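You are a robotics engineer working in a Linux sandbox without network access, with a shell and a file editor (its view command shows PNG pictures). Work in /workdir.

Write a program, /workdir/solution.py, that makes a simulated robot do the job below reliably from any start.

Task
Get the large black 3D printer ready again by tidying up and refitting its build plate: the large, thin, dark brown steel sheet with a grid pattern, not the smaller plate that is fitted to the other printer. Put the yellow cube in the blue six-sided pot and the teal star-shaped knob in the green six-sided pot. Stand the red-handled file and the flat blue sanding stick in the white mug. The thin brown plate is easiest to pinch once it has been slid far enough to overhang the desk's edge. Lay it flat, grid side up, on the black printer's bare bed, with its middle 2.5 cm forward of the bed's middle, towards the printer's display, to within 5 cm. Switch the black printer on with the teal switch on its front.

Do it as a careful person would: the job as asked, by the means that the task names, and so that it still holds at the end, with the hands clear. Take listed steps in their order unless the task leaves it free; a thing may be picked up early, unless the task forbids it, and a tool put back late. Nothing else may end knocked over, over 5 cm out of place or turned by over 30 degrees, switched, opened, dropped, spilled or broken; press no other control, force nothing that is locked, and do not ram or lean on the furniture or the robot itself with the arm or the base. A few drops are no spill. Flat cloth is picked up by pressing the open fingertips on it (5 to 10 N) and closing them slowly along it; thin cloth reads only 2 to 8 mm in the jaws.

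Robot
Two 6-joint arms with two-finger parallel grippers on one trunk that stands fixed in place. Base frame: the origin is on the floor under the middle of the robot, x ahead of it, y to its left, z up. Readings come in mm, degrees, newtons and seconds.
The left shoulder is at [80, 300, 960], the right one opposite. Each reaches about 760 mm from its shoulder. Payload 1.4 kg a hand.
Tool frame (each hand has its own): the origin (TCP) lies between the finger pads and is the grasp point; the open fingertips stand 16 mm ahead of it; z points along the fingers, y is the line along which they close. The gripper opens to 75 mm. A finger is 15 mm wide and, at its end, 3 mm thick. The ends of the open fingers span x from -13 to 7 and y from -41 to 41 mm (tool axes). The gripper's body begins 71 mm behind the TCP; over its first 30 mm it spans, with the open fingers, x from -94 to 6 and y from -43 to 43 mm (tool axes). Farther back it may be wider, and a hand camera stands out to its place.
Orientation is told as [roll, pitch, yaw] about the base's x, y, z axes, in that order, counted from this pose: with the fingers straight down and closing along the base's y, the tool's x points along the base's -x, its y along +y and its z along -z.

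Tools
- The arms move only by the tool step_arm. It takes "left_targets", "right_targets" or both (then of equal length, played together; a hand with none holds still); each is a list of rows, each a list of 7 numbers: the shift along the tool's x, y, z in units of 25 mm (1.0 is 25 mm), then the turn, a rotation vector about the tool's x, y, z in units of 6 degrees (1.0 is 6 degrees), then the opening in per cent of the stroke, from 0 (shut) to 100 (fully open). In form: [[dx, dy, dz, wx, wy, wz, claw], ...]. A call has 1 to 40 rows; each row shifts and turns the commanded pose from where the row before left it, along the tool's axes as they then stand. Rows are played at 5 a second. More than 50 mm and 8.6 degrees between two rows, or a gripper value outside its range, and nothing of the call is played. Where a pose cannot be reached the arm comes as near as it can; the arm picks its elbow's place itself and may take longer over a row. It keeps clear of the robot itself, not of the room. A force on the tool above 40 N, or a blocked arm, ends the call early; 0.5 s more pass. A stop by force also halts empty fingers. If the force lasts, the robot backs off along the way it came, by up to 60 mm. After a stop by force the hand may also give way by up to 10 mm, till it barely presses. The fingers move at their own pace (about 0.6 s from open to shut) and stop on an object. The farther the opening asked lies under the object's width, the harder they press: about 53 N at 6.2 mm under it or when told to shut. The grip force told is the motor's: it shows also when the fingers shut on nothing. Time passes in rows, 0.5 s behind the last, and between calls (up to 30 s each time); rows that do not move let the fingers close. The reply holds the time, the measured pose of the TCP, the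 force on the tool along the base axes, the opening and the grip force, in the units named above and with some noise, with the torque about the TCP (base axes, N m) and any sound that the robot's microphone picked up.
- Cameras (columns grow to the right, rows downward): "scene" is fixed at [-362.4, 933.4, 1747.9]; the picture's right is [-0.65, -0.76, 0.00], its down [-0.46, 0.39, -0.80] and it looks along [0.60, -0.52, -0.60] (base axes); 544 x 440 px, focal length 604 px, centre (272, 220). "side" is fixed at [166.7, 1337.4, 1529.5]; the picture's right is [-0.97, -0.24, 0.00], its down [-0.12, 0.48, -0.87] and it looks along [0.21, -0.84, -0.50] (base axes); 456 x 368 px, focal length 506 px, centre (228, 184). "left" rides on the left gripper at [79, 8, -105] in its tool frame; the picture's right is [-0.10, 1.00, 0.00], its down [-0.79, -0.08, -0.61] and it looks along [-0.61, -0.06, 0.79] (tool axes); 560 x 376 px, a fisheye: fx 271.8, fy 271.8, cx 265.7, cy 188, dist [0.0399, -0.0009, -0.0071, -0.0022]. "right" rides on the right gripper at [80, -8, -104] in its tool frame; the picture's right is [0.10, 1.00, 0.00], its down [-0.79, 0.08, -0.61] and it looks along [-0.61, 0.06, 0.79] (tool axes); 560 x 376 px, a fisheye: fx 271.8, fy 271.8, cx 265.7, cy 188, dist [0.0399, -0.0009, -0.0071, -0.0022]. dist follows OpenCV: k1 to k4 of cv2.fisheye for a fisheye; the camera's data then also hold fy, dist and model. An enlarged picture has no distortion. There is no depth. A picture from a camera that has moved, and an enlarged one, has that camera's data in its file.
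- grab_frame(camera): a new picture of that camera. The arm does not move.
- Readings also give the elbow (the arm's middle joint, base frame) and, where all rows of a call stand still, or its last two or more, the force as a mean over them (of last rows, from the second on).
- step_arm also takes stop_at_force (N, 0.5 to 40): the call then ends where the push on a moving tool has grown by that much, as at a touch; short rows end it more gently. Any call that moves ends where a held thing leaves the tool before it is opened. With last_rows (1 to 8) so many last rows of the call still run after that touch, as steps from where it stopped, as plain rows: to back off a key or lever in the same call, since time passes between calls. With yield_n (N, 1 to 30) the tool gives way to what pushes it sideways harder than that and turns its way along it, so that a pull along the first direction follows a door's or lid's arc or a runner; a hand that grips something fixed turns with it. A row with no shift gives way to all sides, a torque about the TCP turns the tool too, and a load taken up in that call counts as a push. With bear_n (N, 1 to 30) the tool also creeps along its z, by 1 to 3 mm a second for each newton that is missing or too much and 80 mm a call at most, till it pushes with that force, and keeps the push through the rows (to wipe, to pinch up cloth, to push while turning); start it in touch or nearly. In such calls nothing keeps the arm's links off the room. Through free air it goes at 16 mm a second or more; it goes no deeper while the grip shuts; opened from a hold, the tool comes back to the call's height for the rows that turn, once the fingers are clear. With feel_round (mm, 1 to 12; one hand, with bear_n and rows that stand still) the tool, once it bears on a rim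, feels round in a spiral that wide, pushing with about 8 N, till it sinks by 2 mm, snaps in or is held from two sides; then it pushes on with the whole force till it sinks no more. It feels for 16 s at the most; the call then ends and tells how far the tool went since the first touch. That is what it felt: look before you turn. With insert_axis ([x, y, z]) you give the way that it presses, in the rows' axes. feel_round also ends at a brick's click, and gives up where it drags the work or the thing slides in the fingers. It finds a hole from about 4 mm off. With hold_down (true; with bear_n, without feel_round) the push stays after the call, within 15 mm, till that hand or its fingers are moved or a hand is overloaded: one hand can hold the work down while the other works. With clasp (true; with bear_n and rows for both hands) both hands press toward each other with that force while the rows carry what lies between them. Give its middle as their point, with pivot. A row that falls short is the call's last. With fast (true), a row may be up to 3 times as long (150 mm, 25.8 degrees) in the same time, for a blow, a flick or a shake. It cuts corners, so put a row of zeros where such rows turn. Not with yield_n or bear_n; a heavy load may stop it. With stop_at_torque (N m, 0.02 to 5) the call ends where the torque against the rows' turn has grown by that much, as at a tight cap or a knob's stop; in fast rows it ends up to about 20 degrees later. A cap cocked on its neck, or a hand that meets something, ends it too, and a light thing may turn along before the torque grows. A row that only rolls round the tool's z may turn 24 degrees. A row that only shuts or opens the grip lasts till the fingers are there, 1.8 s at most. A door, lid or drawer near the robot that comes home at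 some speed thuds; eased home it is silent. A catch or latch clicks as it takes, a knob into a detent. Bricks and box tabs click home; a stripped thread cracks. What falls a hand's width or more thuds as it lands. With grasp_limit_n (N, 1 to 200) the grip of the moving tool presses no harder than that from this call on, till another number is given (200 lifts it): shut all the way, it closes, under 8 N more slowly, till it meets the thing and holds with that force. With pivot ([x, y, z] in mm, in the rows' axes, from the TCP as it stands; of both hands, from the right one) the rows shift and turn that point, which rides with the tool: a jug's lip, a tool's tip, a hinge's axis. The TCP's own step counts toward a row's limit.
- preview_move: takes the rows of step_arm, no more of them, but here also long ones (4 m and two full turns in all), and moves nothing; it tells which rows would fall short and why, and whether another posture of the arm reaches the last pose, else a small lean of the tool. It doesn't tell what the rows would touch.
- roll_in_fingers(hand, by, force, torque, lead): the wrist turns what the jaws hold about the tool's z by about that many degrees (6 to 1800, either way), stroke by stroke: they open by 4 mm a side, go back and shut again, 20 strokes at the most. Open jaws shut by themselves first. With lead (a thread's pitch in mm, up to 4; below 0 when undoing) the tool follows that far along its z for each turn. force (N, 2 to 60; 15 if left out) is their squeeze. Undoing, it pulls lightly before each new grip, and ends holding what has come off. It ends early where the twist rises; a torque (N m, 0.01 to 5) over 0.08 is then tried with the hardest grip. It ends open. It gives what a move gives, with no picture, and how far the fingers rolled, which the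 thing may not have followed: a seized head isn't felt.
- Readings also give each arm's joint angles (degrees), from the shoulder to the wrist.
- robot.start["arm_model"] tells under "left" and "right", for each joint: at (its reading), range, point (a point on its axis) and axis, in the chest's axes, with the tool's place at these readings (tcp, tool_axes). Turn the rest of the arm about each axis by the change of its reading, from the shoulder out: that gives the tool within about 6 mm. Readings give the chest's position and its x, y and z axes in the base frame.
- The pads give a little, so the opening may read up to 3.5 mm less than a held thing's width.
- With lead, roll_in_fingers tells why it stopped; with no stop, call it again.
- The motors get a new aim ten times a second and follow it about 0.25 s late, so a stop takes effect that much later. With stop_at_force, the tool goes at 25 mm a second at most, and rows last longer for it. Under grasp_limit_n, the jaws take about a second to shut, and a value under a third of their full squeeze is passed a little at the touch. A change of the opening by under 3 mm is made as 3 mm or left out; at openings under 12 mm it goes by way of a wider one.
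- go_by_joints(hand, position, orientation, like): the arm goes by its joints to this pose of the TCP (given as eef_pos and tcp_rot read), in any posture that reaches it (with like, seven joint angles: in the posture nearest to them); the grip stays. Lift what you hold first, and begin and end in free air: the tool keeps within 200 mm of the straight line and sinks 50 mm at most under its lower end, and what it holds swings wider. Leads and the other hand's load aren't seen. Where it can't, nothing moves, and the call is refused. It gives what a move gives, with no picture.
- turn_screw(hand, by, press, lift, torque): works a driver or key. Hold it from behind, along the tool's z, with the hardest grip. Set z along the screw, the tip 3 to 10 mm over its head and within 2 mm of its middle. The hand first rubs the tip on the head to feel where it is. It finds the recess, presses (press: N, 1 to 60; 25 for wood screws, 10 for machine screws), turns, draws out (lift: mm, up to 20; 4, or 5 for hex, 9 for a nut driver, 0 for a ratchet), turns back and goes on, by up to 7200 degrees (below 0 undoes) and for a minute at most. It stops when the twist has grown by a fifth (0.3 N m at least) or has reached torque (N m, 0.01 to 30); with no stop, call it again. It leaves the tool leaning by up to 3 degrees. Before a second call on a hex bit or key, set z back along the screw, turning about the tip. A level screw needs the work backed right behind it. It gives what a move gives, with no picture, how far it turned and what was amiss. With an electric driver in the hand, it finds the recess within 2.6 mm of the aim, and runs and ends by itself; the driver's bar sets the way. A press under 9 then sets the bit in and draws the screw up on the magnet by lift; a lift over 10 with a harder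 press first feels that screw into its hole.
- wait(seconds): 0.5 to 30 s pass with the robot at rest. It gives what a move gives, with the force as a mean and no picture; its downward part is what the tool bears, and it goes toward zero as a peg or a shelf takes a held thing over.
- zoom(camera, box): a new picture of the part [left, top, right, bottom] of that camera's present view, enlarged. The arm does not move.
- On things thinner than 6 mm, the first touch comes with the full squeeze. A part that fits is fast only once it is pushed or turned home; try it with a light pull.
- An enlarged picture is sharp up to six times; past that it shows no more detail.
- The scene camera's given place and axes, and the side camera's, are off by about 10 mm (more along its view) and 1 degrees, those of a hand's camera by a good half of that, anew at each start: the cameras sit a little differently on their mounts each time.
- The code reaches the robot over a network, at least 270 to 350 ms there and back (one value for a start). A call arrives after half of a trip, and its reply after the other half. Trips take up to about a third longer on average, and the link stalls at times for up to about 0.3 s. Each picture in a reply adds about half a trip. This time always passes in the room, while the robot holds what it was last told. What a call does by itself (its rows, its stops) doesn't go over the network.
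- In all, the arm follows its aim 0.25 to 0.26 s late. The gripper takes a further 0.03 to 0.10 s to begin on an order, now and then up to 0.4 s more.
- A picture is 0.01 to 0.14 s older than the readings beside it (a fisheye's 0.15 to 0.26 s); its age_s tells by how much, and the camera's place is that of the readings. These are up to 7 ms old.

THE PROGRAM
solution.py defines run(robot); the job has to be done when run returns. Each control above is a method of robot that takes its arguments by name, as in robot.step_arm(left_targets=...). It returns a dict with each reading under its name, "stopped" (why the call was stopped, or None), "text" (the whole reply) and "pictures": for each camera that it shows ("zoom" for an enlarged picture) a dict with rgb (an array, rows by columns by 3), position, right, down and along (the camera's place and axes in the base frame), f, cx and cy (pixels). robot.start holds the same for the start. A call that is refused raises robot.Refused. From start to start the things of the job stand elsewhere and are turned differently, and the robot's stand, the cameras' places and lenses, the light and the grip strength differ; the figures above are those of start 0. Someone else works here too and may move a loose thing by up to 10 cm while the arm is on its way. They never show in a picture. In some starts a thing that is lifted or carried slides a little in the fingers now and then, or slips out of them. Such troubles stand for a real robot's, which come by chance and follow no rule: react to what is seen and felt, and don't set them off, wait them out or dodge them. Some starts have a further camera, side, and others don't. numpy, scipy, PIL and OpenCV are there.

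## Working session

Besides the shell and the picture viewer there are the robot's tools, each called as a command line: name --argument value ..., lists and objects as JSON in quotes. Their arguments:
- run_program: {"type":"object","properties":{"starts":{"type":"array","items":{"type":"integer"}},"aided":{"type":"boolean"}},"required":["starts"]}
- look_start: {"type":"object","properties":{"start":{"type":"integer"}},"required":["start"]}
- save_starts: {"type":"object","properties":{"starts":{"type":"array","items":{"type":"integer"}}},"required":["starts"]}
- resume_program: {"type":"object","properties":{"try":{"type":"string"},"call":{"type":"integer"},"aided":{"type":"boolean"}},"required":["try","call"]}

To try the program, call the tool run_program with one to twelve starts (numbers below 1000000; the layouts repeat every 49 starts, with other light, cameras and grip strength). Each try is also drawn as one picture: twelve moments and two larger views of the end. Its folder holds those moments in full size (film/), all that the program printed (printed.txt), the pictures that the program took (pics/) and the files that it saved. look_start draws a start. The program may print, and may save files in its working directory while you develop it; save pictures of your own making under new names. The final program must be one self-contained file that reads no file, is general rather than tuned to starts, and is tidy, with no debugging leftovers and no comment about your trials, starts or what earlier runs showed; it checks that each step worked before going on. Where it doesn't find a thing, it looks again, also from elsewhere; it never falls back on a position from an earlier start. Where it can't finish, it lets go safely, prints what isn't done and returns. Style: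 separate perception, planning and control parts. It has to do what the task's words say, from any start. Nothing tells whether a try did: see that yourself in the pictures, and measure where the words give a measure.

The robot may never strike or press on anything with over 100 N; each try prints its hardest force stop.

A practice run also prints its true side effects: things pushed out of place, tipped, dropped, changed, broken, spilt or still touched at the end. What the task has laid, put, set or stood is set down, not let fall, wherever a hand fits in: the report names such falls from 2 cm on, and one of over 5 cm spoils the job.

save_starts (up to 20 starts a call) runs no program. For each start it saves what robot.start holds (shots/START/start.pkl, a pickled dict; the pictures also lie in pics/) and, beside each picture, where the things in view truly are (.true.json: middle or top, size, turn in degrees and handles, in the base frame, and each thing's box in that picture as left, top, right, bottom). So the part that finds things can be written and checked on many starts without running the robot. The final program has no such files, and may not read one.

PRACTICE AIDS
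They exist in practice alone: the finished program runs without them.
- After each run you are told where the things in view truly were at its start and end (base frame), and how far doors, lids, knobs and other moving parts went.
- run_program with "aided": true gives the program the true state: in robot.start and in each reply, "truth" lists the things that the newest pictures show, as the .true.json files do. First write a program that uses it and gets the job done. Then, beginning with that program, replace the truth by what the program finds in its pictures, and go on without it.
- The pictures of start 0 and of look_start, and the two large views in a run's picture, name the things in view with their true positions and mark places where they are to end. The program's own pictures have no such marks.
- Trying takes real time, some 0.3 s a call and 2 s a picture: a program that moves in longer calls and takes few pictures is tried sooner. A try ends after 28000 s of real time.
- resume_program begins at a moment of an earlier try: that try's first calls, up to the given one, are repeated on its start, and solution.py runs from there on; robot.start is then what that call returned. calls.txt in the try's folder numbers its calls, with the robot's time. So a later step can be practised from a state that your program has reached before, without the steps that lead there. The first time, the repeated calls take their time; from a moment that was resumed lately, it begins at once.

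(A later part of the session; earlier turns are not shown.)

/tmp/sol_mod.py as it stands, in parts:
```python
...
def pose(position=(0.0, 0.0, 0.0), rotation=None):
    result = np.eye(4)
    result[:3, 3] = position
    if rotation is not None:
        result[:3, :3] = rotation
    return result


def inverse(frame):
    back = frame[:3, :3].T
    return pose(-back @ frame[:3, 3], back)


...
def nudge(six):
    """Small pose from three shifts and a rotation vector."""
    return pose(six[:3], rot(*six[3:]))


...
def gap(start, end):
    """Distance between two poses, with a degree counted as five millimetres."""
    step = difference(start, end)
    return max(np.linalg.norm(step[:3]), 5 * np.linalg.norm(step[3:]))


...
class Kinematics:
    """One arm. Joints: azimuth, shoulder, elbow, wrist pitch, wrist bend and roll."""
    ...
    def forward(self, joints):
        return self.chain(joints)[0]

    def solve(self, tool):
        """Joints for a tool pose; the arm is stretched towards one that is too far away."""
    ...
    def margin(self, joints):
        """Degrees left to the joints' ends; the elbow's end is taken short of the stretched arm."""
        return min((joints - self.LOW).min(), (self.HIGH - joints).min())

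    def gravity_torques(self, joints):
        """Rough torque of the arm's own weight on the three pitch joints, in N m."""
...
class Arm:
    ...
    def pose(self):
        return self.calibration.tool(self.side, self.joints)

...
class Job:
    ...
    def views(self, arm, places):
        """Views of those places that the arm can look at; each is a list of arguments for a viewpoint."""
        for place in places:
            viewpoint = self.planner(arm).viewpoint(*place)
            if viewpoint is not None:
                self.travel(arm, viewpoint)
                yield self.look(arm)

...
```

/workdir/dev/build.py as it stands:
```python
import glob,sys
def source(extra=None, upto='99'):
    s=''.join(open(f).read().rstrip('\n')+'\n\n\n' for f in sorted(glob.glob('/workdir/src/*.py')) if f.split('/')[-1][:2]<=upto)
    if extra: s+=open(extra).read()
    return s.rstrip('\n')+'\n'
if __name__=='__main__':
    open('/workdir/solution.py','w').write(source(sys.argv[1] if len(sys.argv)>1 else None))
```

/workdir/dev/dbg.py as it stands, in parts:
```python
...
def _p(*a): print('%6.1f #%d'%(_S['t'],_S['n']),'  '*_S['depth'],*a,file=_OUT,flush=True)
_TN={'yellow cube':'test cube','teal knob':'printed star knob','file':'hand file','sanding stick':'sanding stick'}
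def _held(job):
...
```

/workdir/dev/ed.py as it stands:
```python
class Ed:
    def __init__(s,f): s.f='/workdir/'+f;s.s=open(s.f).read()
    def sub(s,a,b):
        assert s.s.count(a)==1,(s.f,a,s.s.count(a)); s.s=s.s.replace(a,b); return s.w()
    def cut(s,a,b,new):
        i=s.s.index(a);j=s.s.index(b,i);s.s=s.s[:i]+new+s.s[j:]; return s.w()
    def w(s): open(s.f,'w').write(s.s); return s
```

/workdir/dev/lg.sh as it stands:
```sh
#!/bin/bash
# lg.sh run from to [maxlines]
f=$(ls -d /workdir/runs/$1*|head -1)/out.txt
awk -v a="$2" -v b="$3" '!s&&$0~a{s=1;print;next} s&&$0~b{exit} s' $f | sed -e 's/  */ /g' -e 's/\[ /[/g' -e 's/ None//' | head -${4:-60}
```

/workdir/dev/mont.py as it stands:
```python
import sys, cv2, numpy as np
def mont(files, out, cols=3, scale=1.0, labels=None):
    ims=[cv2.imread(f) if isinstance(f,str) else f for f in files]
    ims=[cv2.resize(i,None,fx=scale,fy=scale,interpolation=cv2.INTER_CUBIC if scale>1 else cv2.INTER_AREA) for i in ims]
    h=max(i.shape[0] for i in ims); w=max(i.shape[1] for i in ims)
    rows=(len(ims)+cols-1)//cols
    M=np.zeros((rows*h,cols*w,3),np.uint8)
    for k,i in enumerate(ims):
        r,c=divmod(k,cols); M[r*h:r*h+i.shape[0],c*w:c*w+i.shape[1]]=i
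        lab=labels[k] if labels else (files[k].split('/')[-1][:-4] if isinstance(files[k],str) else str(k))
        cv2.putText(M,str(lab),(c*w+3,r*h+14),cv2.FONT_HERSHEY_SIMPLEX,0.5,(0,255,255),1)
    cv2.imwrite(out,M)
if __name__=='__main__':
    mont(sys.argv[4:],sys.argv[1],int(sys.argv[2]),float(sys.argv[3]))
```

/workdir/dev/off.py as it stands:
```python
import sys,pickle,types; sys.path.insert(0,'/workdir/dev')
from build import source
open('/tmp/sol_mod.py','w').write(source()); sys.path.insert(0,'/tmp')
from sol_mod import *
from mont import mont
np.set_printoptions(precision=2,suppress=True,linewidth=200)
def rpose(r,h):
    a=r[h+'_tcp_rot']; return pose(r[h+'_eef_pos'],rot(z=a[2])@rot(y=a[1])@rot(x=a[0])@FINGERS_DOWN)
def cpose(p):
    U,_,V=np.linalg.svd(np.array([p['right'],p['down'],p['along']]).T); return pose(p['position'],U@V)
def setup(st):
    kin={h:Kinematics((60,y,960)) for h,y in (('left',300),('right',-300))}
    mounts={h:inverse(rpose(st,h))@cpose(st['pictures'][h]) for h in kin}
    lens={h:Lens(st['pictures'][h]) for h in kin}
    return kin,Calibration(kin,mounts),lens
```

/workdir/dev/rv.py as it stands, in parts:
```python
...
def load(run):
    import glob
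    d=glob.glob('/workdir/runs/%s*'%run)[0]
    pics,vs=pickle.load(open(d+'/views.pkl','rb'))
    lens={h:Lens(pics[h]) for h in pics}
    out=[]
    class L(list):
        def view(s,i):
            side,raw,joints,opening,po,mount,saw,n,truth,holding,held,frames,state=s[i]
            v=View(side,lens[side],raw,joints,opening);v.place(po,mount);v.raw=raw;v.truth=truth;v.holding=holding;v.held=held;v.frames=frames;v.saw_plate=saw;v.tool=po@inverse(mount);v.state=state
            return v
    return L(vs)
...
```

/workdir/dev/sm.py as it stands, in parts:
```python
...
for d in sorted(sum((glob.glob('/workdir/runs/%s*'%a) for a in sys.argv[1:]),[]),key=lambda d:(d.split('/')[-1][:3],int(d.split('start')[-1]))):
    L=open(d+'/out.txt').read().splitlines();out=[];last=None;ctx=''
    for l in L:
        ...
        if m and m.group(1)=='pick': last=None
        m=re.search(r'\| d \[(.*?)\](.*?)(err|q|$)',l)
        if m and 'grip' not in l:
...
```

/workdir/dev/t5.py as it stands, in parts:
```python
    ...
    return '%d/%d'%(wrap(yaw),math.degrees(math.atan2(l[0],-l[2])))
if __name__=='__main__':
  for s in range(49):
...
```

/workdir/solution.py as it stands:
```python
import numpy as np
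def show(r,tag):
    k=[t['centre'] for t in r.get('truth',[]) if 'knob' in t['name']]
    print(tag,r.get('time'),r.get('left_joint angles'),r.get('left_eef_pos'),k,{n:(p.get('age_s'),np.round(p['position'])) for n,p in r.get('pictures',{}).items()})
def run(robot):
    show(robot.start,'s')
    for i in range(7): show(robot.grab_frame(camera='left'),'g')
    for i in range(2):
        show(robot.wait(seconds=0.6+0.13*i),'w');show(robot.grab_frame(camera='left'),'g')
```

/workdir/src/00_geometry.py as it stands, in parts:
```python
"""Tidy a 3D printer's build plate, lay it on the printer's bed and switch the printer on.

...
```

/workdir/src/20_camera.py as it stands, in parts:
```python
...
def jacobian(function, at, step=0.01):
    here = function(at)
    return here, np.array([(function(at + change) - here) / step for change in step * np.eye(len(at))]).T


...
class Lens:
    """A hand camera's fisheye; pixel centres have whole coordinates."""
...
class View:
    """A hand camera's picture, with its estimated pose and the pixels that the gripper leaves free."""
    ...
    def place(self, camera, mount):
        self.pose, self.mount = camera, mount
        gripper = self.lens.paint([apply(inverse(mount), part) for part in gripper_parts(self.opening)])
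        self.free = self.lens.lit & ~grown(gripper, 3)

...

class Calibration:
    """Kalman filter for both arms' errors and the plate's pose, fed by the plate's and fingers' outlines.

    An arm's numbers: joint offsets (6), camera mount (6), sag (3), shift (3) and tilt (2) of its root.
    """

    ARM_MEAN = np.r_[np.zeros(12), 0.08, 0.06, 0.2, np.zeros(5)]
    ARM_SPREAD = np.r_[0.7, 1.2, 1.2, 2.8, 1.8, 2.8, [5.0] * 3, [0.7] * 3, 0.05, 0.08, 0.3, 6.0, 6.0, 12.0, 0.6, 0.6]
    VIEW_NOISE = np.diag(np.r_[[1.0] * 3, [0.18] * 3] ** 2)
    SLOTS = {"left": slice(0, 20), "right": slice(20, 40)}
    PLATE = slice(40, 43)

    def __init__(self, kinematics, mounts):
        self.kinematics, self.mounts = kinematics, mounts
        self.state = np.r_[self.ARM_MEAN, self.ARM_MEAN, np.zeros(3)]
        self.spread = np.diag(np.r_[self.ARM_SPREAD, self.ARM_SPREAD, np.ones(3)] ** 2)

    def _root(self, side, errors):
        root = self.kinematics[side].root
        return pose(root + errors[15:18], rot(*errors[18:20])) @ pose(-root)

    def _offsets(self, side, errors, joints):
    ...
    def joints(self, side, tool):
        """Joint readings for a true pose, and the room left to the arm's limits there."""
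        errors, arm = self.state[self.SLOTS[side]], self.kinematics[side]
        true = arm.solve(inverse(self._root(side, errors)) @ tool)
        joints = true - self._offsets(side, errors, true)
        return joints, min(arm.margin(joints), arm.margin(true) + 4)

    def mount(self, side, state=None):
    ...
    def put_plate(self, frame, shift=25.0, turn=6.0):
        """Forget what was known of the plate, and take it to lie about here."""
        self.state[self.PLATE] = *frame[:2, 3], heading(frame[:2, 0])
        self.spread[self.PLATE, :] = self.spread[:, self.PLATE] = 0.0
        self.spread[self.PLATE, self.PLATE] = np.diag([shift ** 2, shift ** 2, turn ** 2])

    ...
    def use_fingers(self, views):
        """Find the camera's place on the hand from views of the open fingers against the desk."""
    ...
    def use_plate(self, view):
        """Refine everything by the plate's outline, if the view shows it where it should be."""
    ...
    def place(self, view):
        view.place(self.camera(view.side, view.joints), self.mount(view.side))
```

```bash
cd /workdir; python3 dev/build.py dev/dbg.py; cat > /tmp/a.py <<'EOF'
import sys;sys.path.insert(0,'/workdir/dev')
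from rv import *
import glob,re
np.set_printoptions(precision=1)
for d in sorted(glob.glob('/workdir/runs/01[1234]*')):
    pics,vs=pickle.load(open(d+'/views.pkl','rb'))
    v=[x for x in vs if x[9]=='yellow cube'][0];T=[x[8].get('build plate') for x in vs if x[8].get('build plate')][0]
    off=v[12][40:42]-np.array(T['centre'][:2])-(12.5,0);s=vs[-1][12]
    print(d[14:].replace('start',''),'world',off,'L',s[:6],s[15:18],'R',s[20:26],s[35:38])
print()
for d in sorted(glob.glob('/workdir/runs/01[1234]*')):
    base=None;pe=None
    for l in open(d+'/out.txt'):
        q=re.search(r' tr l .*q \[(.*?)\]',l);m=re.search(r'\| d \[(.*?)\]',l)
        if 'grip (0,) l' in l: base=None
        if m and base is None: base=np.array(m.group(1).split(),float)
        if q:
            q=np.array(q.group(1).split(),int)
            if m:
                e=np.array(m.group(1).split(),float)-base
                if min(q[2],pe)<45 or np.abs(e).max()>8: print(d[14:].replace('start',''),'elbow',pe,q[2],e.round(),end=' | ')
            pe=q[2]
EOF
python3 /tmp/a.py
```

```text
011_0 world [ 5.8 -0.8] L [-0.  -0.3 -0.2 -1.2 -0.6  1.7] [-1.2  0.2 -1.5] R [ 0.  -0.5  0.3  0.5 -1.3 -1.4] [ 0.2  0.3 -3.4]
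012_1 world [13.4 11.6] L [-0.1 -1.3  0.3 -3.3  3.   2.9] [-2.4  0.4 -1.3] R [-0.1 -1.1 -0.1  3.1 -2.1  0.4] [ 6.6  4.8 -6.8]
012_2 world [10.7 -1.6] L [ 0.  -1.   0.2 -3.4 -0.7 -0.5] [-1.7  0.9  0.5] R [-0.5 -0.9 -0.4  3.2  0.   0.6] [ 3.8 -1.1 -7.2]
012_3 world [5.  2.7] L [-0.3 -1.   0.5 -1.9  2.7 -3.1] [-2.2 -0.5 -0.9] R [ 0.3 -1.2  0.4 -0.9 -1.5 -1.6] [ 0.   1.8 -2.5]
012_4 world [5.8 4. ] L [-0.1 -0.1  0.3 -1.8  0.7  2.3] [-1.6  0.5  1.6] R [-0.3 -1.   0.4  3.1  0.1  1.9] [ 4.5  0.6 -3. ]
013_10 world [-3.7 12.4] L [ 0.  -0.6 -0.2 -0.1  2.8  6.6] [-2.7 -1.1  0.2] R [ 0.4 -0.6 -1.8  5.3 -3.3  0.5] [ 1.6  4.3 -5.2]
013_12 world [-7.3  3. ] L [-0.1 -0.4  0.5  2.3  1.5 -0.4] [ 1.2 -1.3 -1.8] R [ 0.3 -1.1  0.5 -2.2  0.7  1.8] [-5.8 -0.9 -3.4]
013_19 world [ 9.8 -0.9] L [-0.1  0.2 -0.2 -2.6 -0.9  1.4] [-3.3  1.1  2.1] R [-0.2 -0.4 -0.8  0.1  1.2  0.7] [ 1.9 -0.3 -5.4]
013_5 world [9.3 2.6] L [-0.  -1.1  0.1 -3.   1.2 -2.1] [-2.3  0.4  1.1] R [-0.2 -1.1 -0.3  0.5  0.2  2.1] [ 1.8 -0.2 -7.6]
013_6 world [ 2.4 -5.6] L [ 0.3  0.3  0.  -1.5 -2.  -1.5] [-0.7  1.  -0.3] R [-0.3 -0.4 -0.2 -0.4 -0.8  2.3] [-0.1  0.  -0. ]
013_7 world [ 0.4 -2.3] L [-0.  -0.5  0.1 -0.4 -0.7 -2.6] [ 0.   0.4 -1.2] R [-0.2 -1.1 -0.   2.2  0.2 -3. ] [ 1.6 -0.9 -5.7]
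014_19 world [10.6 -0.4] L [ 0.   0.  -0.  -2.9 -0.7  1.3] [-1.5  1.   2.6] R [-0.2 -1.   1.1 -0.6  1.3 -0.6] [ 2.1 -1.7  0.3]
014_20 world [-13.3  -1.5] L [ 0.1 -0.1  0.6  2.8 -0.5 -1. ] [ 1.6 -0.3 -1.4] R [ 0.1 -1.5 -0.1  0.6  1.6  0.7] [-5.9 -4.3 -7.2]
014_30 world [-5.8 -4.7] L [ 0.  -0.8  0.2  1.  -0.9 -3. ] [ 0.3  0.8 -3. ] R [-0.8 -1.1 -0.4  4.8  2.3  0.9] [ 3.8 -4.4 -9.6]
014_34 world [ 6.8 -3.5] L [ 0.1 -0.7 -0.5 -1.9 -0.8 -1.4] [-2.2  1.  -0.6] R [-0.4 -1.3  0.8  1.2  1.3 -2.1] [ 3.8 -1.2 -4.5]
014_44 world [22.9  3. ] L [-1.   0.  -0.  -5.7  1.1  0.6] [-11.9  -0.8   4.8] R [-0.3  0.2 -0.8  2.6 -2.1 -0.1] [8.6 2.5 2.4]
014_6 world [ 2.6 -5.5] L [ 0.   0.1  0.1 -1.5 -1.9 -1.8] [-0.8  1.3 -0.4] R [-0.1 -1.2  0.2 -0.  -0.8  2.5] [-1.5 -2.  -6.3]
Traceback (most recent call last):
  File "/tmp/a.py", line 18, in <module>
    q=np.array(q.group(1).split(),int)
ValueError: invalid literal for int() with base 10: '-21.'
```

```bash
cd /workdir; cat > /tmp/a.py <<'EOF'
import glob,re,numpy as np
for d in sorted(glob.glob('/workdir/runs/01[1234]*')):
    base=None;pq=None;out=[]
    for l in open(d+'/out.txt'):
        q=re.search(r' tr l .*q \[(.*?)\]',l);m=re.search(r'\| d \[(.*?)\]',l)
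        if 'grip (0,) l' in l: base=None
        if m and base is None: base=np.array(m.group(1).split(),float)
        if q:
            q=np.array(q.group(1).split(),float).astype(int)
            if m:
                e=np.array(m.group(1).split(),float)-base
                if min(q[2],pq[2])<45 or np.abs(e).max()>8: out.append('e%d>%d w%d>%d %s'%(pq[2],q[2],pq[3],q[3],','.join('%d'%x for x in e.round())))
            pq=q
    print(d[14:].replace('start',''),' | '.join(out))
EOF
python3 /tmp/a.py; dev/lg.sh 014_start20 "pick teal" "pick file" 14 | cut -c1-150
```

```text
011_0 
012_1 e79>42 w56>74 2,0,-2 | e42>94 w74>0 3,-3,-1 | e41>43 w79>73 -1,-1,-2 | e43>110 w73>-5 2,0,-2
012_2 
012_3 e102>32 w42>57 -2,-3,1 | e32>61 w57>69 1,-5,-1 | e81>41 w53>52 -2,1,-2 | e41>65 w52>67 0,-1,-1
012_4 e44>55 w54>70 0,0,0 | e86>37 w51>53 1,-2,2 | e37>92 w53>-10 1,0,3 | e65>37 w61>67 -2,3,-1 | e37>95 w67>-13 0,2,-2
013_10 e63>44 w53>61 1,2,0 | e75>39 w59>50 1,-1,-1 | e39>77 w50>-22 0,0,-2 | e50>34 w72>52 -1,-5,-2 | e34>81 w52>-10 3,-5,-3
013_12 e74>44 w35>62 3,0,1 | e44>81 w62>32 3,2,-1
013_19 e59>33 w77>77 -6,-5,-3 | e33>67 w77>77 -5,-4,-2
013_5 e79>30 w39>70 -2,-3,-1 | e89>37 w57>67 -2,1,-1 | e37>101 w67>-16 -1,3,-1 | e66>33 w68>68 -2,-7,-2 | e33>102 w68>-14 0,-2,-2
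013_6 e47>43 w52>62 -2,1,0 | e85>39 w53>51 -3,4,-1 | e39>95 w51>-28 -1,7,0 | e58>36 w66>53 -1,-2,1 | e36>98 w53>-46 -3,1,3
013_7 e83>42 w36>57 0,-1,0 | e42>29 w57>69 0,-1,1 | e87>35 w57>68 -4,7,-1 | e35>93 w68>-15 -2,6,-4 | e67>34 w65>68 -1,-2,-1 | e34>91 w68>-15 0,-4,0
014_19 e58>40 w78>72 -6,-6,-2 | e40>73 w72>34 -3,-3,-4
014_20 e51>28 w28>48 -15,-5,-12 | e28>64 w48>39 -1,2,0 | e36>30 w78>50 -5,-5,-3 | e30>67 w50>5 1,-2,-3
014_30 
014_34 e82>35 w48>67 0,0,1 | e35>76 w67>-5 0,0,1 | e59>38 w61>65 0,3,0 | e38>70 w65>10 1,2,-1
014_44 e55>43 w41>59 -2,-3,-3 | e43>34 w59>65 5,0,8 | e78>31 w14>32 8,1,27 | e31>56 w32>27 -30,-18,-43 | e56>40 w27>73 -3,-2,-3 | e40>76 w73>15 1,2,0
014_6 e45>38 w53>65 -3,-2,0 | e61>43 w64>48 -2,1,0 | e43>104 w48>-27 -1,4,1
 62.8 #32 pick teal knob
 66.6 #33 tr l [567 237 822] F [-3 0 1] w 37.0 q [-7 52 66 39 0 1]
 66.6 #34 look 11 plate True [537.3 225. -0.6]
 66.6 #34 find teal knob 1.00 [592.7 234.3 741. ] -19
 72.3 #37 st l [587 235 771] F [-6 1 0] w 37.0 err [-1.4 -0.3 -0.8] 0.2
 73.6 #38 grip (0,) l [588 234 773] F [-6 1 1] w 14.5
 75.7 #39 st l [567 238 818] F [7 0 -1] w 14.5 | d [13. 3. -0.2] foot 785.0 err [-2.2 0.2 -5.7] 0.8
 75.7 #39 put_in_pot teal knob
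 79.0 #40 tr l [634 512 854] F [-6 -2 0] w 14.5 | d [9.6 2.5 0.5] foot 819.0 q [17 59 51 28 16 -17]
 79.0 #41 look 12 plate False [537.3 225. -0.6]
 79.0 #41 find green pot 0.73 [626.8 530.1 739.8] 5
 82.0 #42 tr l [619 527 849] F [-10 -4 -1] w 14.3 | d [-1.7 -2.3 -12. ] foot 805.0 q [22 69 28 48 1 1]
 82.0 #43 look 13 plate False [537.3 225. -0.6]
 82.0 #43 find green pot 0.81 [635.1 532.9 740. ] 3
```

```bash
cd /workdir; cat > /tmp/e.py <<'EOF'
import sys;sys.path.insert(0,'/workdir/dev')
from ed import Ed
e=Ed('src/20_camera.py')
e.sub('''    An arm's numbers: joint offsets (6), camera mount (6), sag (3), shift (3) and tilt (2) of its root.
''','''    An arm's numbers: joint offsets (6), camera mount (6), sag (3), shift (3) and tilt (2) of its root.
    The shift is counted at the tool in the rest posture, where the readings are off by little but a turn.
''')
e.sub('''    PLATE = slice(40, 43)
''','''    PLATE = slice(40, 43)
    REST = np.array([0.0, 27.0, 93.0, 60.0, 0.0, 0.0])
''')
e.sub('''np.ones(3)] ** 2)

''','''np.ones(3)] ** 2)
        self.levers = jacobian(lambda joints: kinematics["left"].forward(joints)[:3, 3], self.REST)[1]
        self.rest_torques = kinematics["left"].gravity_torques(self.REST)

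''')
e.sub('''        return pose(root + errors[15:18], rot(*errors[18:20])) @ pose(-root)
''','''        shift = errors[15:18] - self.levers @ errors[:6] - SAG * self.levers[:, 1:4] @ (errors[12:15] * self.rest_torques)
        return pose(root + shift, rot(*errors[18:20])) @ pose(-root)
''')
e.sub("class Calibration:","SAG = 1\nclass Calibration:")
EOF
python3 /tmp/e.py; cat > dev/t6.py <<'EOF'
# replay the calibration on recorded views; world offsets and errors against the truth
from rv import *
import glob,sol_mod
np.set_printoptions(precision=1)
def runs(pat):
    for d in sorted(glob.glob('/workdir/runs/'+pat)):
        pics,vs=pickle.load(open(d+'/views.pkl','rb'));lens={h:Lens(pics[h]) for h in pics}
        yield d[14:].replace('start',''),lens,vs
def replay(lens,vs,side):
    kin={h:Kinematics((60,y,960)) for h,y in (('left',300),('right',-300))}
    x=[v for v in vs if v[0]==side][0];st=x[12][Calibration.SLOTS[side]]
    mount=x[5]@inverse(nudge(st[6:12]));cal=Calibration(kin,{side:mount})
    own=[v for v in vs if v[0]==side and v[6]];T=own[0][8]['build plate']['centre']
    own=[v for v in own if v[8]['build plate']['centre']==T][:9]
    V=[View(side,lens[side],v[1],v[2],v[3]) for v in own]
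    cal.put_plate(pose((*own[0][12][40:42],740),rot(z=own[0][12][42])));done=False;op=[]
    for v in V:
        cal.place(v);cal.use_plate(v)
        if v.opening>70: op.append(v)
        if len(op)>1 and not done: done=cal.use_fingers(op)
    t=own[0][8]['build plate'];F=pose(t['centre'],rot(z=t['yaw']+90))@pose((12.5,0,0))
    return cal,np.r_[cal.state[40:42]-F[:2,3],cal.state[42]-t['yaw']-90],sum(v.saw_plate for v in V),len(V)
if __name__=='__main__':
  D=list(runs('01[1234]*'))
  for sag in (0,1):
    sol_mod.SAG=sag;E=[];S=[]
    for name,lens,vs in D:
        for side in ('left','right'):
            if not any(v[0]==side and v[6] for v in vs): continue
            cal,e,a,b=replay(lens,vs,side);E.append(e);S.append(cal.state[cal.SLOTS[side]])
            if sag and (np.abs(e[:2]).max()>6 or a<b): print(name,side,e,a,b)
    np.set_printoptions(precision=2);print('sag',sag,np.mean(E,0),np.std(E,0),'\n',np.mean(S,0),'\n',np.std(S,0))
EOF
cd dev; python3 t6.py
```

```text
sag 0 [-1.51 -2.72  0.08] [ 5.   16.34  0.5 ] 
 [-0.02 -0.57  0.01 -0.21  0.02  0.12 -0.88 -1.03  2.06  0.24 -0.02  0.07  0.06  0.06  0.25  0.14  0.08  1.7   0.   -0.6 ] 
 [0.06 0.53 0.47 2.7  1.52 2.06 3.12 3.27 5.65 0.33 0.34 0.32 0.03 0.01 0.07 0.34 0.24 1.95 0.25 0.3 ]
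011_0 right [-23.76 -96.05  -0.41] 6 6
012_1 left [3.94 0.51 0.79] 8 9
012_1 right [6.07 2.88 0.07] 6 6
012_3 left [ 2.62 -0.27  0.38] 8 9
013_12 left [3.52 0.24 0.41] 8 9
013_19 left [-0.82 -0.99 -0.59] 8 9
013_5 left [0.87 0.48 0.18] 8 9
014_19 left [-0.67 -0.54 -0.53] 8 9
014_30 left [-1.4  -1.4  -0.57] 8 9
014_34 left [ 0.06 -1.81 -0.02] 8 9
014_44 left [7.01 1.73 1.07] 9 9
sag 1 [ 0.46 -2.68  0.09] [ 4.97 16.33  0.5 ] 
 [-0.01 -0.59 -0.   -0.22  0.03  0.12 -0.87 -1.1   2.08  0.24 -0.03  0.08  0.07  0.06  0.25  0.02  0.08 -2.11 -0.01 -0.58] 
 [0.07 0.54 0.48 2.7  1.52 2.07 3.1  3.26 5.67 0.33 0.35 0.32 0.03 0.01 0.07 0.35 0.24 1.7  0.25 0.31]
```

```bash
cd /workdir; cat > /tmp/e.py <<'EOF'
import sys;sys.path.insert(0,'/workdir/dev')
from ed import Ed
e=Ed('src/20_camera.py')
e.sub("SAG = 1\n","")
e.sub('''        shift = errors[15:18] - self.levers @ errors[:6] - SAG * self.levers[:, 1:4] @ (errors[12:15] * self.rest_torques)
        return pose(root + shift, rot''','''        return pose(root + errors[15:18] - self.levers @ errors[:6], rot''')
e.sub('''        self.rest_torques = kinematics["left"].gravity_torques(self.REST)
''','')
e.sub("ARM_MEAN = np.r_[np.zeros(12), 0.08, 0.06, 0.2, np.zeros(5)]","ARM_MEAN = np.r_[0.0, -0.6, np.zeros(10), 0.06, 0.06, 0.25, 0.0, 0.0, 1.7, 0.0, -0.6]")
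e.sub("0.05, 0.08, 0.3, 6.0, 6.0, 12.0, 0.6, 0.6]","0.05, 0.08, 0.3, 5.0, 5.0, 7.0, 0.6, 0.6]")
e.sub('''        return joints, min(arm.margin(joints), arm.margin(true) + 4)
''','''        return joints, min(arm.margin(joints), arm.margin(arm.solve(tool)) + 4)
''')
e=Ed('dev/t6.py')
e.sub("for sag in (0,1):","for sag in (1,):").sub("01[1234]*","01[234]*")
EOF
python3 /tmp/e.py; cd dev; python3 t6.py | tail -3; cat > /tmp/a.py <<'EOF'
import pickle,glob,numpy as np
np.set_printoptions(precision=2,suppress=True,linewidth=200)
for d in sorted(glob.glob('/workdir/runs/014*')):
    J=pickle.load(open(d+'/joints.pkl','rb'))
    for side in ('left','right'):
        for name,sel in (('fast',lambda j:j['speed']>150),('slow',lambda j:j['speed']<150)):
            o=[]
            for k in range(6):
                X=[(j['way'][k],j['aim'][k]-j['q'][k]) for j in J if j['side']==side and not(j['hold'] and side=='right') and sel(j) and j['q'][2]>40
                   and abs(j['path'][-1][k]-j['q0'][k])>1.5 and j['way'][k]==np.sign(j['path'][-1][k]-j['q0'][k])]
                X=np.array(X).reshape(-1,2);a,b=X[X[:,0]>0,1],X[X[:,0]<0,1]
                o.append('%5.2f %5.2f(%.2f)'%((np.median(a)-np.median(b))/2,(np.median(a)+np.median(b))/2,np.r_[a-np.median(a),b-np.median(b)].std()) if len(a)>1 and len(b)>1 else ' '*17)
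            if side=='left' or name=='fast': print(d[-2:],side[0],name,'|'.join(o))
EOF
python3 /tmp/a.py
```

```text
sag 1 [-0.42 -0.03  0.11] [2.57 1.63 0.51] 
 [-0.02 -0.59  0.06 -0.12  0.11  0.14 -0.91 -1.35  2.01  0.26 -0.01  0.07  0.06  0.07  0.29  0.09  0.07  1.08 -0.01 -0.73] 
 [0.07 0.56 0.45 2.77 1.55 2.1  3.14 3.01 5.74 0.33 0.35 0.3  0.03 0.01 0.07 0.23 0.17 1.57 0.25 0.26]
19 l fast  0.22  0.02(0.13)| 0.48 -0.08(0.18)| 0.29  0.05(0.30)| 0.25 -0.00(0.19)| 0.32 -0.09(0.17)| 0.29 -0.04(0.18)
19 l slow  0.26  0.11(0.14)| 0.73 -0.11(0.20)| 0.56  0.16(0.40)| 0.45 -0.19(0.55)| 0.36 -0.15(0.02)| 0.28  0.04(0.20)
19 r fast  0.23 -0.04(0.14)| 0.48  0.03(0.27)| 0.51 -0.06(0.36)| 0.29 -0.06(0.18)| 0.25 -0.07(0.10)| 0.28 -0.03(0.18)
20 l fast  0.14  0.02(0.10)| 0.82 -0.15(0.31)| 0.27  0.10(0.47)| 0.29 -0.04(0.42)| 0.29 -0.08(0.14)| 0.30  0.12(0.14)
20 l slow  0.20  0.07(0.25)| 0.91 -0.24(0.23)| 0.40  0.23(0.43)| 0.34 -0.17(0.47)|                 | 0.13  0.23(0.33)
20 r fast  0.25 -0.08(0.07)| 0.72 -0.11(0.25)| 0.27 -0.15(0.29)| 0.24  0.00(0.17)| 0.44  0.09(0.12)| 0.29  0.02(0.13)
30 l fast  0.19 -0.01(0.09)| 0.73 -0.07(0.17)| 0.25 -0.17(0.43)| 0.21 -0.03(0.25)| 0.24 -0.01(0.11)| 0.21  0.08(0.20)
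30 l slow  0.24 -0.02(0.09)| 0.94 -0.06(0.27)| 0.45 -0.21(0.40)| 0.43 -0.09(0.34)|                 | 0.57 -0.04(0.26)
30 r fast  0.18 -0.09(0.12)| 0.63  0.04(0.26)| 0.27 -0.42(0.43)| 0.17  0.13(0.33)| 0.37  0.07(0.20)| 0.19 -0.04(0.20)
34 l fast  0.18 -0.01(0.14)| 0.80  0.11(0.35)| 0.39 -0.30(0.71)| 0.06  0.05(0.59)| 0.45 -0.04(0.13)| 0.28 -0.01(0.19)
34 l slow  0.22 -0.00(0.18)| 0.87  0.15(0.31)| 0.48 -0.43(0.46)| 0.39  0.12(0.29)| 0.26 -0.14(0.19)| 0.38  0.03(0.13)
34 r fast  0.20  0.11(0.11)| 0.69 -0.05(0.28)| 0.21 -0.07(0.34)| 0.25 -0.11(0.31)| 0.21 -0.00(0.05)| 0.28  0.07(0.17)
44 l fast  0.24  0.03(0.11)| 0.64  0.02(0.44)| 0.25  0.09(0.88)| 0.22  0.03(0.84)| 0.35  0.04(0.11)| 0.22  0.06(0.15)
44 l slow                  | 0.87 -0.34(0.14)| 0.22  0.16(0.65)| 0.06 -0.02(0.27)|                 |                 
44 r fast  0.23 -0.11(0.03)| 0.58 -0.04(0.21)| 0.38 -0.29(0.22)| 0.48  0.09(0.19)|                 | 0.16 -0.10(0.10)
t6 l fast  0.19 -0.07(0.13)| 0.60  0.04(0.25)| 0.10 -0.30(0.30)| 0.05  0.23(0.27)| 0.16 -0.02(0.10)| 0.21 -0.10(0.20)
t6 l slow  0.25 -0.03(0.10)| 0.83  0.04(0.20)| 0.49 -0.51(0.40)| 0.55  0.24(0.32)| 0.47  0.16(0.12)|                 
t6 r fast  0.17 -0.03(0.18)| 0.60  0.13(0.34)| 0.39 -0.09(0.52)| 0.26 -0.02(0.40)| 0.35  0.02(0.17)| 0.26 -0.09(0.24)
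```

```bash
cd /workdir; cat > /tmp/a.py <<'EOF'
import pickle,glob,numpy as np,sys
sys.path.insert(0,'/workdir/dev')
from off import *
np.set_printoptions(precision=2,suppress=True,linewidth=200,formatter={'float':lambda x:'%5.2f'%x})
K=Kinematics((60,300,960));n=0;S=[]
for d in sorted(glob.glob('/workdir/runs/014*')):
    J=pickle.load(open(d+'/joints.pkl','rb'))
    for p,j in zip(J,J[1:]):
        if len(j['path'])==1 and np.ndim(j['offset']) and j['side']=='left' and np.allclose(j['path'][-1],p['path'][-1]):
            t=j['path'][-1];e0=(K.forward(j['q0'])-K.forward(t))[:3,3];e1=(K.forward(j['q'])-K.forward(t))[:3,3];S.append((np.linalg.norm(e0),np.linalg.norm(e1),gap(K.forward(j['q0']),K.forward(t)),gap(K.forward(j['q']),K.forward(t))))
            n+=1
            if n%3==0 and n<50: print(d[-2:],j['n'],'aim0',(j['a0']-t)[1:4],'q0',(j['q0']-t)[1:4],'aim',(j['aim']-t)[1:4],'q',(j['q']-t)[1:4],'e',e0[[0,2]],e1[[0,2]])
print(len(S),np.mean(S,0),np.max(S,0))
EOF
python3 /tmp/a.py
```

```text
19 35 aim0 [ 0.50 -0.48 -0.29] q0 [-0.29  0.05  0.22] aim [ 0.79 -0.53 -0.51] q [-0.07 -0.22 -0.16] e [-0.56  1.80] [ 2.24  1.50]
19 50 aim0 [ 0.91 -1.06  0.64] q0 [ 0.37 -0.99  0.96] aim [-0.46  0.89 -0.90] q [-0.22  0.15 -0.78] e [ 2.36  0.69] [ 2.86  0.79]
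19 77 aim0 [ 0.50  0.48 -0.29] q0 [-0.11 -0.70  1.01] aim [ 0.61  1.18 -1.30] q [ 0.26  0.12 -0.47] e [-0.11  3.26] [ 0.49 -1.64]
20 37 aim0 [ 0.70  0.82 -0.67] q0 [-0.11  0.54 -0.59] aim [ 0.81 -0.68  0.50] q [-0.11  0.35 -0.09] e [ 0.09 -1.17] [-1.21 -0.67]
20 74 aim0 [ 0.50  0.48 -0.29] q0 [-0.40  0.20 -0.14] aim [ 0.90 -0.68  0.43] q [-0.01 -0.35  0.63] e [ 0.66  2.17] [-0.04  1.07]
20 97 aim0 [-1.06  1.83 -2.12] q0 [-0.77  0.57 -0.37] aim [ 0.71  0.30 -1.17] q [-0.10 -0.45  0.19] e [ 0.78  2.68] [ 1.68  2.58]
30 35 aim0 [ 0.50 -0.48 -0.29] q0 [-0.06 -0.12 -0.03] aim [ 0.56  0.60 -0.26] q [ 0.12  0.01 -0.22] e [ 0.73  1.11] [ 0.93 -0.89]
30 50 aim0 [ 0.74 -0.72 -0.39] q0 [ 0.12 -0.45  0.23] aim [-0.38  0.69 -0.62] q [-0.23  0.25 -0.66] e [ 2.33  0.54] [ 1.33  1.34]
30 72 aim0 [ 0.50  0.48 -0.29] q0 [-0.43  0.29  0.16] aim [ 0.93 -0.77 -0.45] q [-0.12 -0.29  0.53] e [-0.87  2.35] [ 0.13  2.15]
30 81 aim0 [ 0.98 -0.96 -0.39] q0 [-0.14  0.27 -0.20] aim [ 1.12 -1.23  0.39] q [ 0.43 -1.00  0.67] e [-0.38  0.22] [ 1.12  0.42]
34 35 aim0 [ 0.50 -0.48  0.29] q0 [-0.65  0.56 -0.20] aim [ 1.15 -1.04  0.49] q [-0.15  0.16 -0.31] e [-0.44  3.70] [ 1.56  1.20]
34 50 aim0 [ 0.69 -0.45 -0.52] q0 [-0.18 -0.02 -0.32] aim [ 0.87 -0.44  0.38] q [-0.10  0.04 -0.40] e [ 1.19  1.75] [ 1.79  0.95]
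44 23 aim0 [ 0.50 -0.48  0.29] q0 [ 0.07 -1.93  1.27] aim [-0.57  2.41 -1.56] q [-0.27  2.08 -1.35] e [ 3.52  8.44] [-3.48 -7.16]
44 42 aim0 [ 0.54  0.87 -0.51] q0 [ 0.04  0.13 -0.16] aim [ 0.50 -0.21  0.23] q [ 0.20 -0.40  0.50] e [ 0.20 -0.88] [-0.80 -0.58]
t6 23 aim0 [ 0.50 -0.48  0.29] q0 [-0.25  0.04  0.09] aim [ 0.75 -0.52 -0.38] q [-0.04  0.02 -0.51] e [ 0.15  2.09] [ 2.05  0.89]
t6 38 aim0 [ 1.98 -3.05  1.51] q0 [ 0.47 -0.87  0.27] aim [ 0.51 -1.23  0.66] q [ 0.30 -0.85  0.53] e [ 1.17 -0.30] [ 0.67  1.10]
54 [ 3.00  2.54  3.20  2.91] [ 9.23  8.09  9.23  8.09]
```

```bash
cd /workdir; dev/lg.sh 014_start20 "pinch_tab right" "switch_on" 60 | cut -c1-130; dev/lg.sh 014_start6 "seat_plate" "switch_on" 60 | grep -E "TRUTH|on bed" | cut -c1-130
```

```text
 257.4 #133 pinch_tab right 
 261.7 #134 tr r [389 98 812] F [-6 -7 0] w 49.6 q [48 55 61 46 16 -43]
 261.7 #135 look 37 plate True [525.2 106.8 3.3]
 264.8 #136 st r [388 98 759] F [-3 -3 3] w 49.6 err [-0.4 -0.3 4.1] 0.3
 266.3 #137 TRUTH build plate [523.0, 105.0, 746.0] -87.0 0 [740.0, 752.0]
 266.3 #137 grip (0,) r [388 99 759] F [-2 -3 2] w 24.6
 268.4 #138 TRUTH build plate [519.0, 103.0, 751.0] -87.0 1 [740.0, 761.0]
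 268.4 #138 st r [387 96 768] F [0 0 -4] w 24.6 err [-1.7 -2.2 -12. ] 1.1
 270.5 #139 TRUTH build plate [516.0, 99.0, 755.0] -87.0 3 [740.0, 771.0]
 272.1 #140 TRUTH build plate [516.0, 99.0, 770.0] -87.0 2 [756.0, 784.0]
 273.4 #141 TRUTH build plate [519.0, 103.0, 774.0] -87.0 1 [764.0, 784.0]
 273.4 #141 st r [385 98 792] F [3 3 -6] w 24.6 err [-3.2 -0.4 -0.5] 0.7
 277.7 #142 TRUTH build plate [566.0, -73.0, 913.0] -91.0 2 [901.0, 925.0]
 277.7 #142 st r [432 -73 922] F [6 3 -2] w 24.6 err [-2.2 -1.9 -0.6] 1.0
 280.8 #143 TRUTH build plate [566.0, -247.0, 915.0] -91.0 3 [900.0, 929.0]
 280.8 #143 st r [433 -246 923] F [2 1 -3] w 24.6 err [-3.2 -4.4 0.2] 1.3
 283.7 #144 TRUTH build plate [710.0, -244.0, 910.0] -90.0 6 [890.0, 931.0]
 283.7 #144 st r [577 -243 915] F [-11 1 -5] w 24.6 err [-2.7 -3.2 4. ] 1.1
 285.0 #145 TRUTH build plate [714.0, -242.0, 907.0] -90.0 6 [886.0, 929.0]
 287.2 #146 TRUTH build plate [714.0, -240.0, 897.0] -89.0 7 [873.0, 922.0]
 287.2 #146 st r [581 -241 898] F [8 1 2] w 24.4 err [1. -1.1 10.4] 1.0
 288.5 #147 TRUTH build plate [716.0, -240.0, 891.0] -90.0 0 [885.0, 897.0]
 288.5 #147 grip (60.0,) r [591 -240 903] F [-2 0 0] w 60.5
 290.4 #148 st r [564 -252 910] F [9 1 1] w 60.5 err [0.3 0.2 -5.4] 0.5
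 290.4 #148 seat_plate
 292.8 #149 TRUTH build plate [705.0, -227.0, 893.0] -96.0 1 [885.0, 900.0]
 292.8 #149 TRUTH portal printer bed [790.0, -240.0, 875.0] None None -69.3
 292.8 #149 STOP stopped in row 7 (right hand): the held thing left the tool; the commanded pose is now the measured one
 292.8 #149 ! the right arm was stopped: stopped in row 7 (right hand): the held thing left the tool; the commanded pose is now th
 292.8 #149 let_go right
 294.5 #150 grip (15.0,) r [550 -248 964] F [-1 -1 -1] w 14.9
 294.5 #150 seat_plate
 297.4 #151 tr r [529 -244 1026] F [0 0 0] w 0.0 q [7 30 59 59 -2 0]
 297.4 #152 look 38 plate False [525.2 106.8 3.3]
 297.4 #152 on bed [719.6 -239.6 887.5] (array([708.6, -224.3, 888.1]), -5.796318503790078)
 300.1 #153 tr r [520 -206 923] F [6 0 1] w 49.6 q [15 25 92 28 -13 16]
 302.0 #154 st r [520 -206 883] F [1 0 2] w 49.6 err [-0.7 -0.4 -1.4] 0.5
 305.4 #155 TRUTH build plate [748.0, -220.0, 893.0] -92.0 1 [885.0, 900.0]
 305.4 #155 TRUTH portal printer bed [790.0, -240.0, 875.0] None None -69.5
 305.4 #155 st r [587 -210 882] F [-12 -1 0] w 49.6 err [-3.7 0.5 -1.2] 1.1
 307.7 #156 st r [568 -210 922] F [-2 0 -2] w 49.6 err [-0.5 0.6 -6. ] 0.6
 309.9 #157 tr r [567 -218 1033] F [-10 -2 -5] w 0.0 q [10 44 34 69 -2 0]
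 309.9 #158 look 39 plate False [525.2 106.8 3.3]
 309.9 #158 on bed [757.3 -210.8 887.9] (array([752.6, -218.5, 887.6]), -1.2974861703609952)
 242.7 #126 TRUTH build plate [717.0, -336.0, 893.0] -92.0 1 [885.0, 900.0]
 242.7 #126 TRUTH portal printer bed [787.0, -340.0, 875.0] None None -66.8
 246.8 #129 on bed [739. -346.4 888.5] (array([726.6, -343.2, 889.2]), -2.083736954395236)
 254.2 #132 TRUTH build plate [751.0, -335.0, 893.0] -90.0 1 [885.0, 900.0]
 254.2 #132 TRUTH portal printer bed [788.0, -340.0, 875.0] None None -67.2
 258.6 #135 on bed [765.3 -339.3 888.7] (array([761.4, -338.4, 888.4]), -0.1168011831574369)
```

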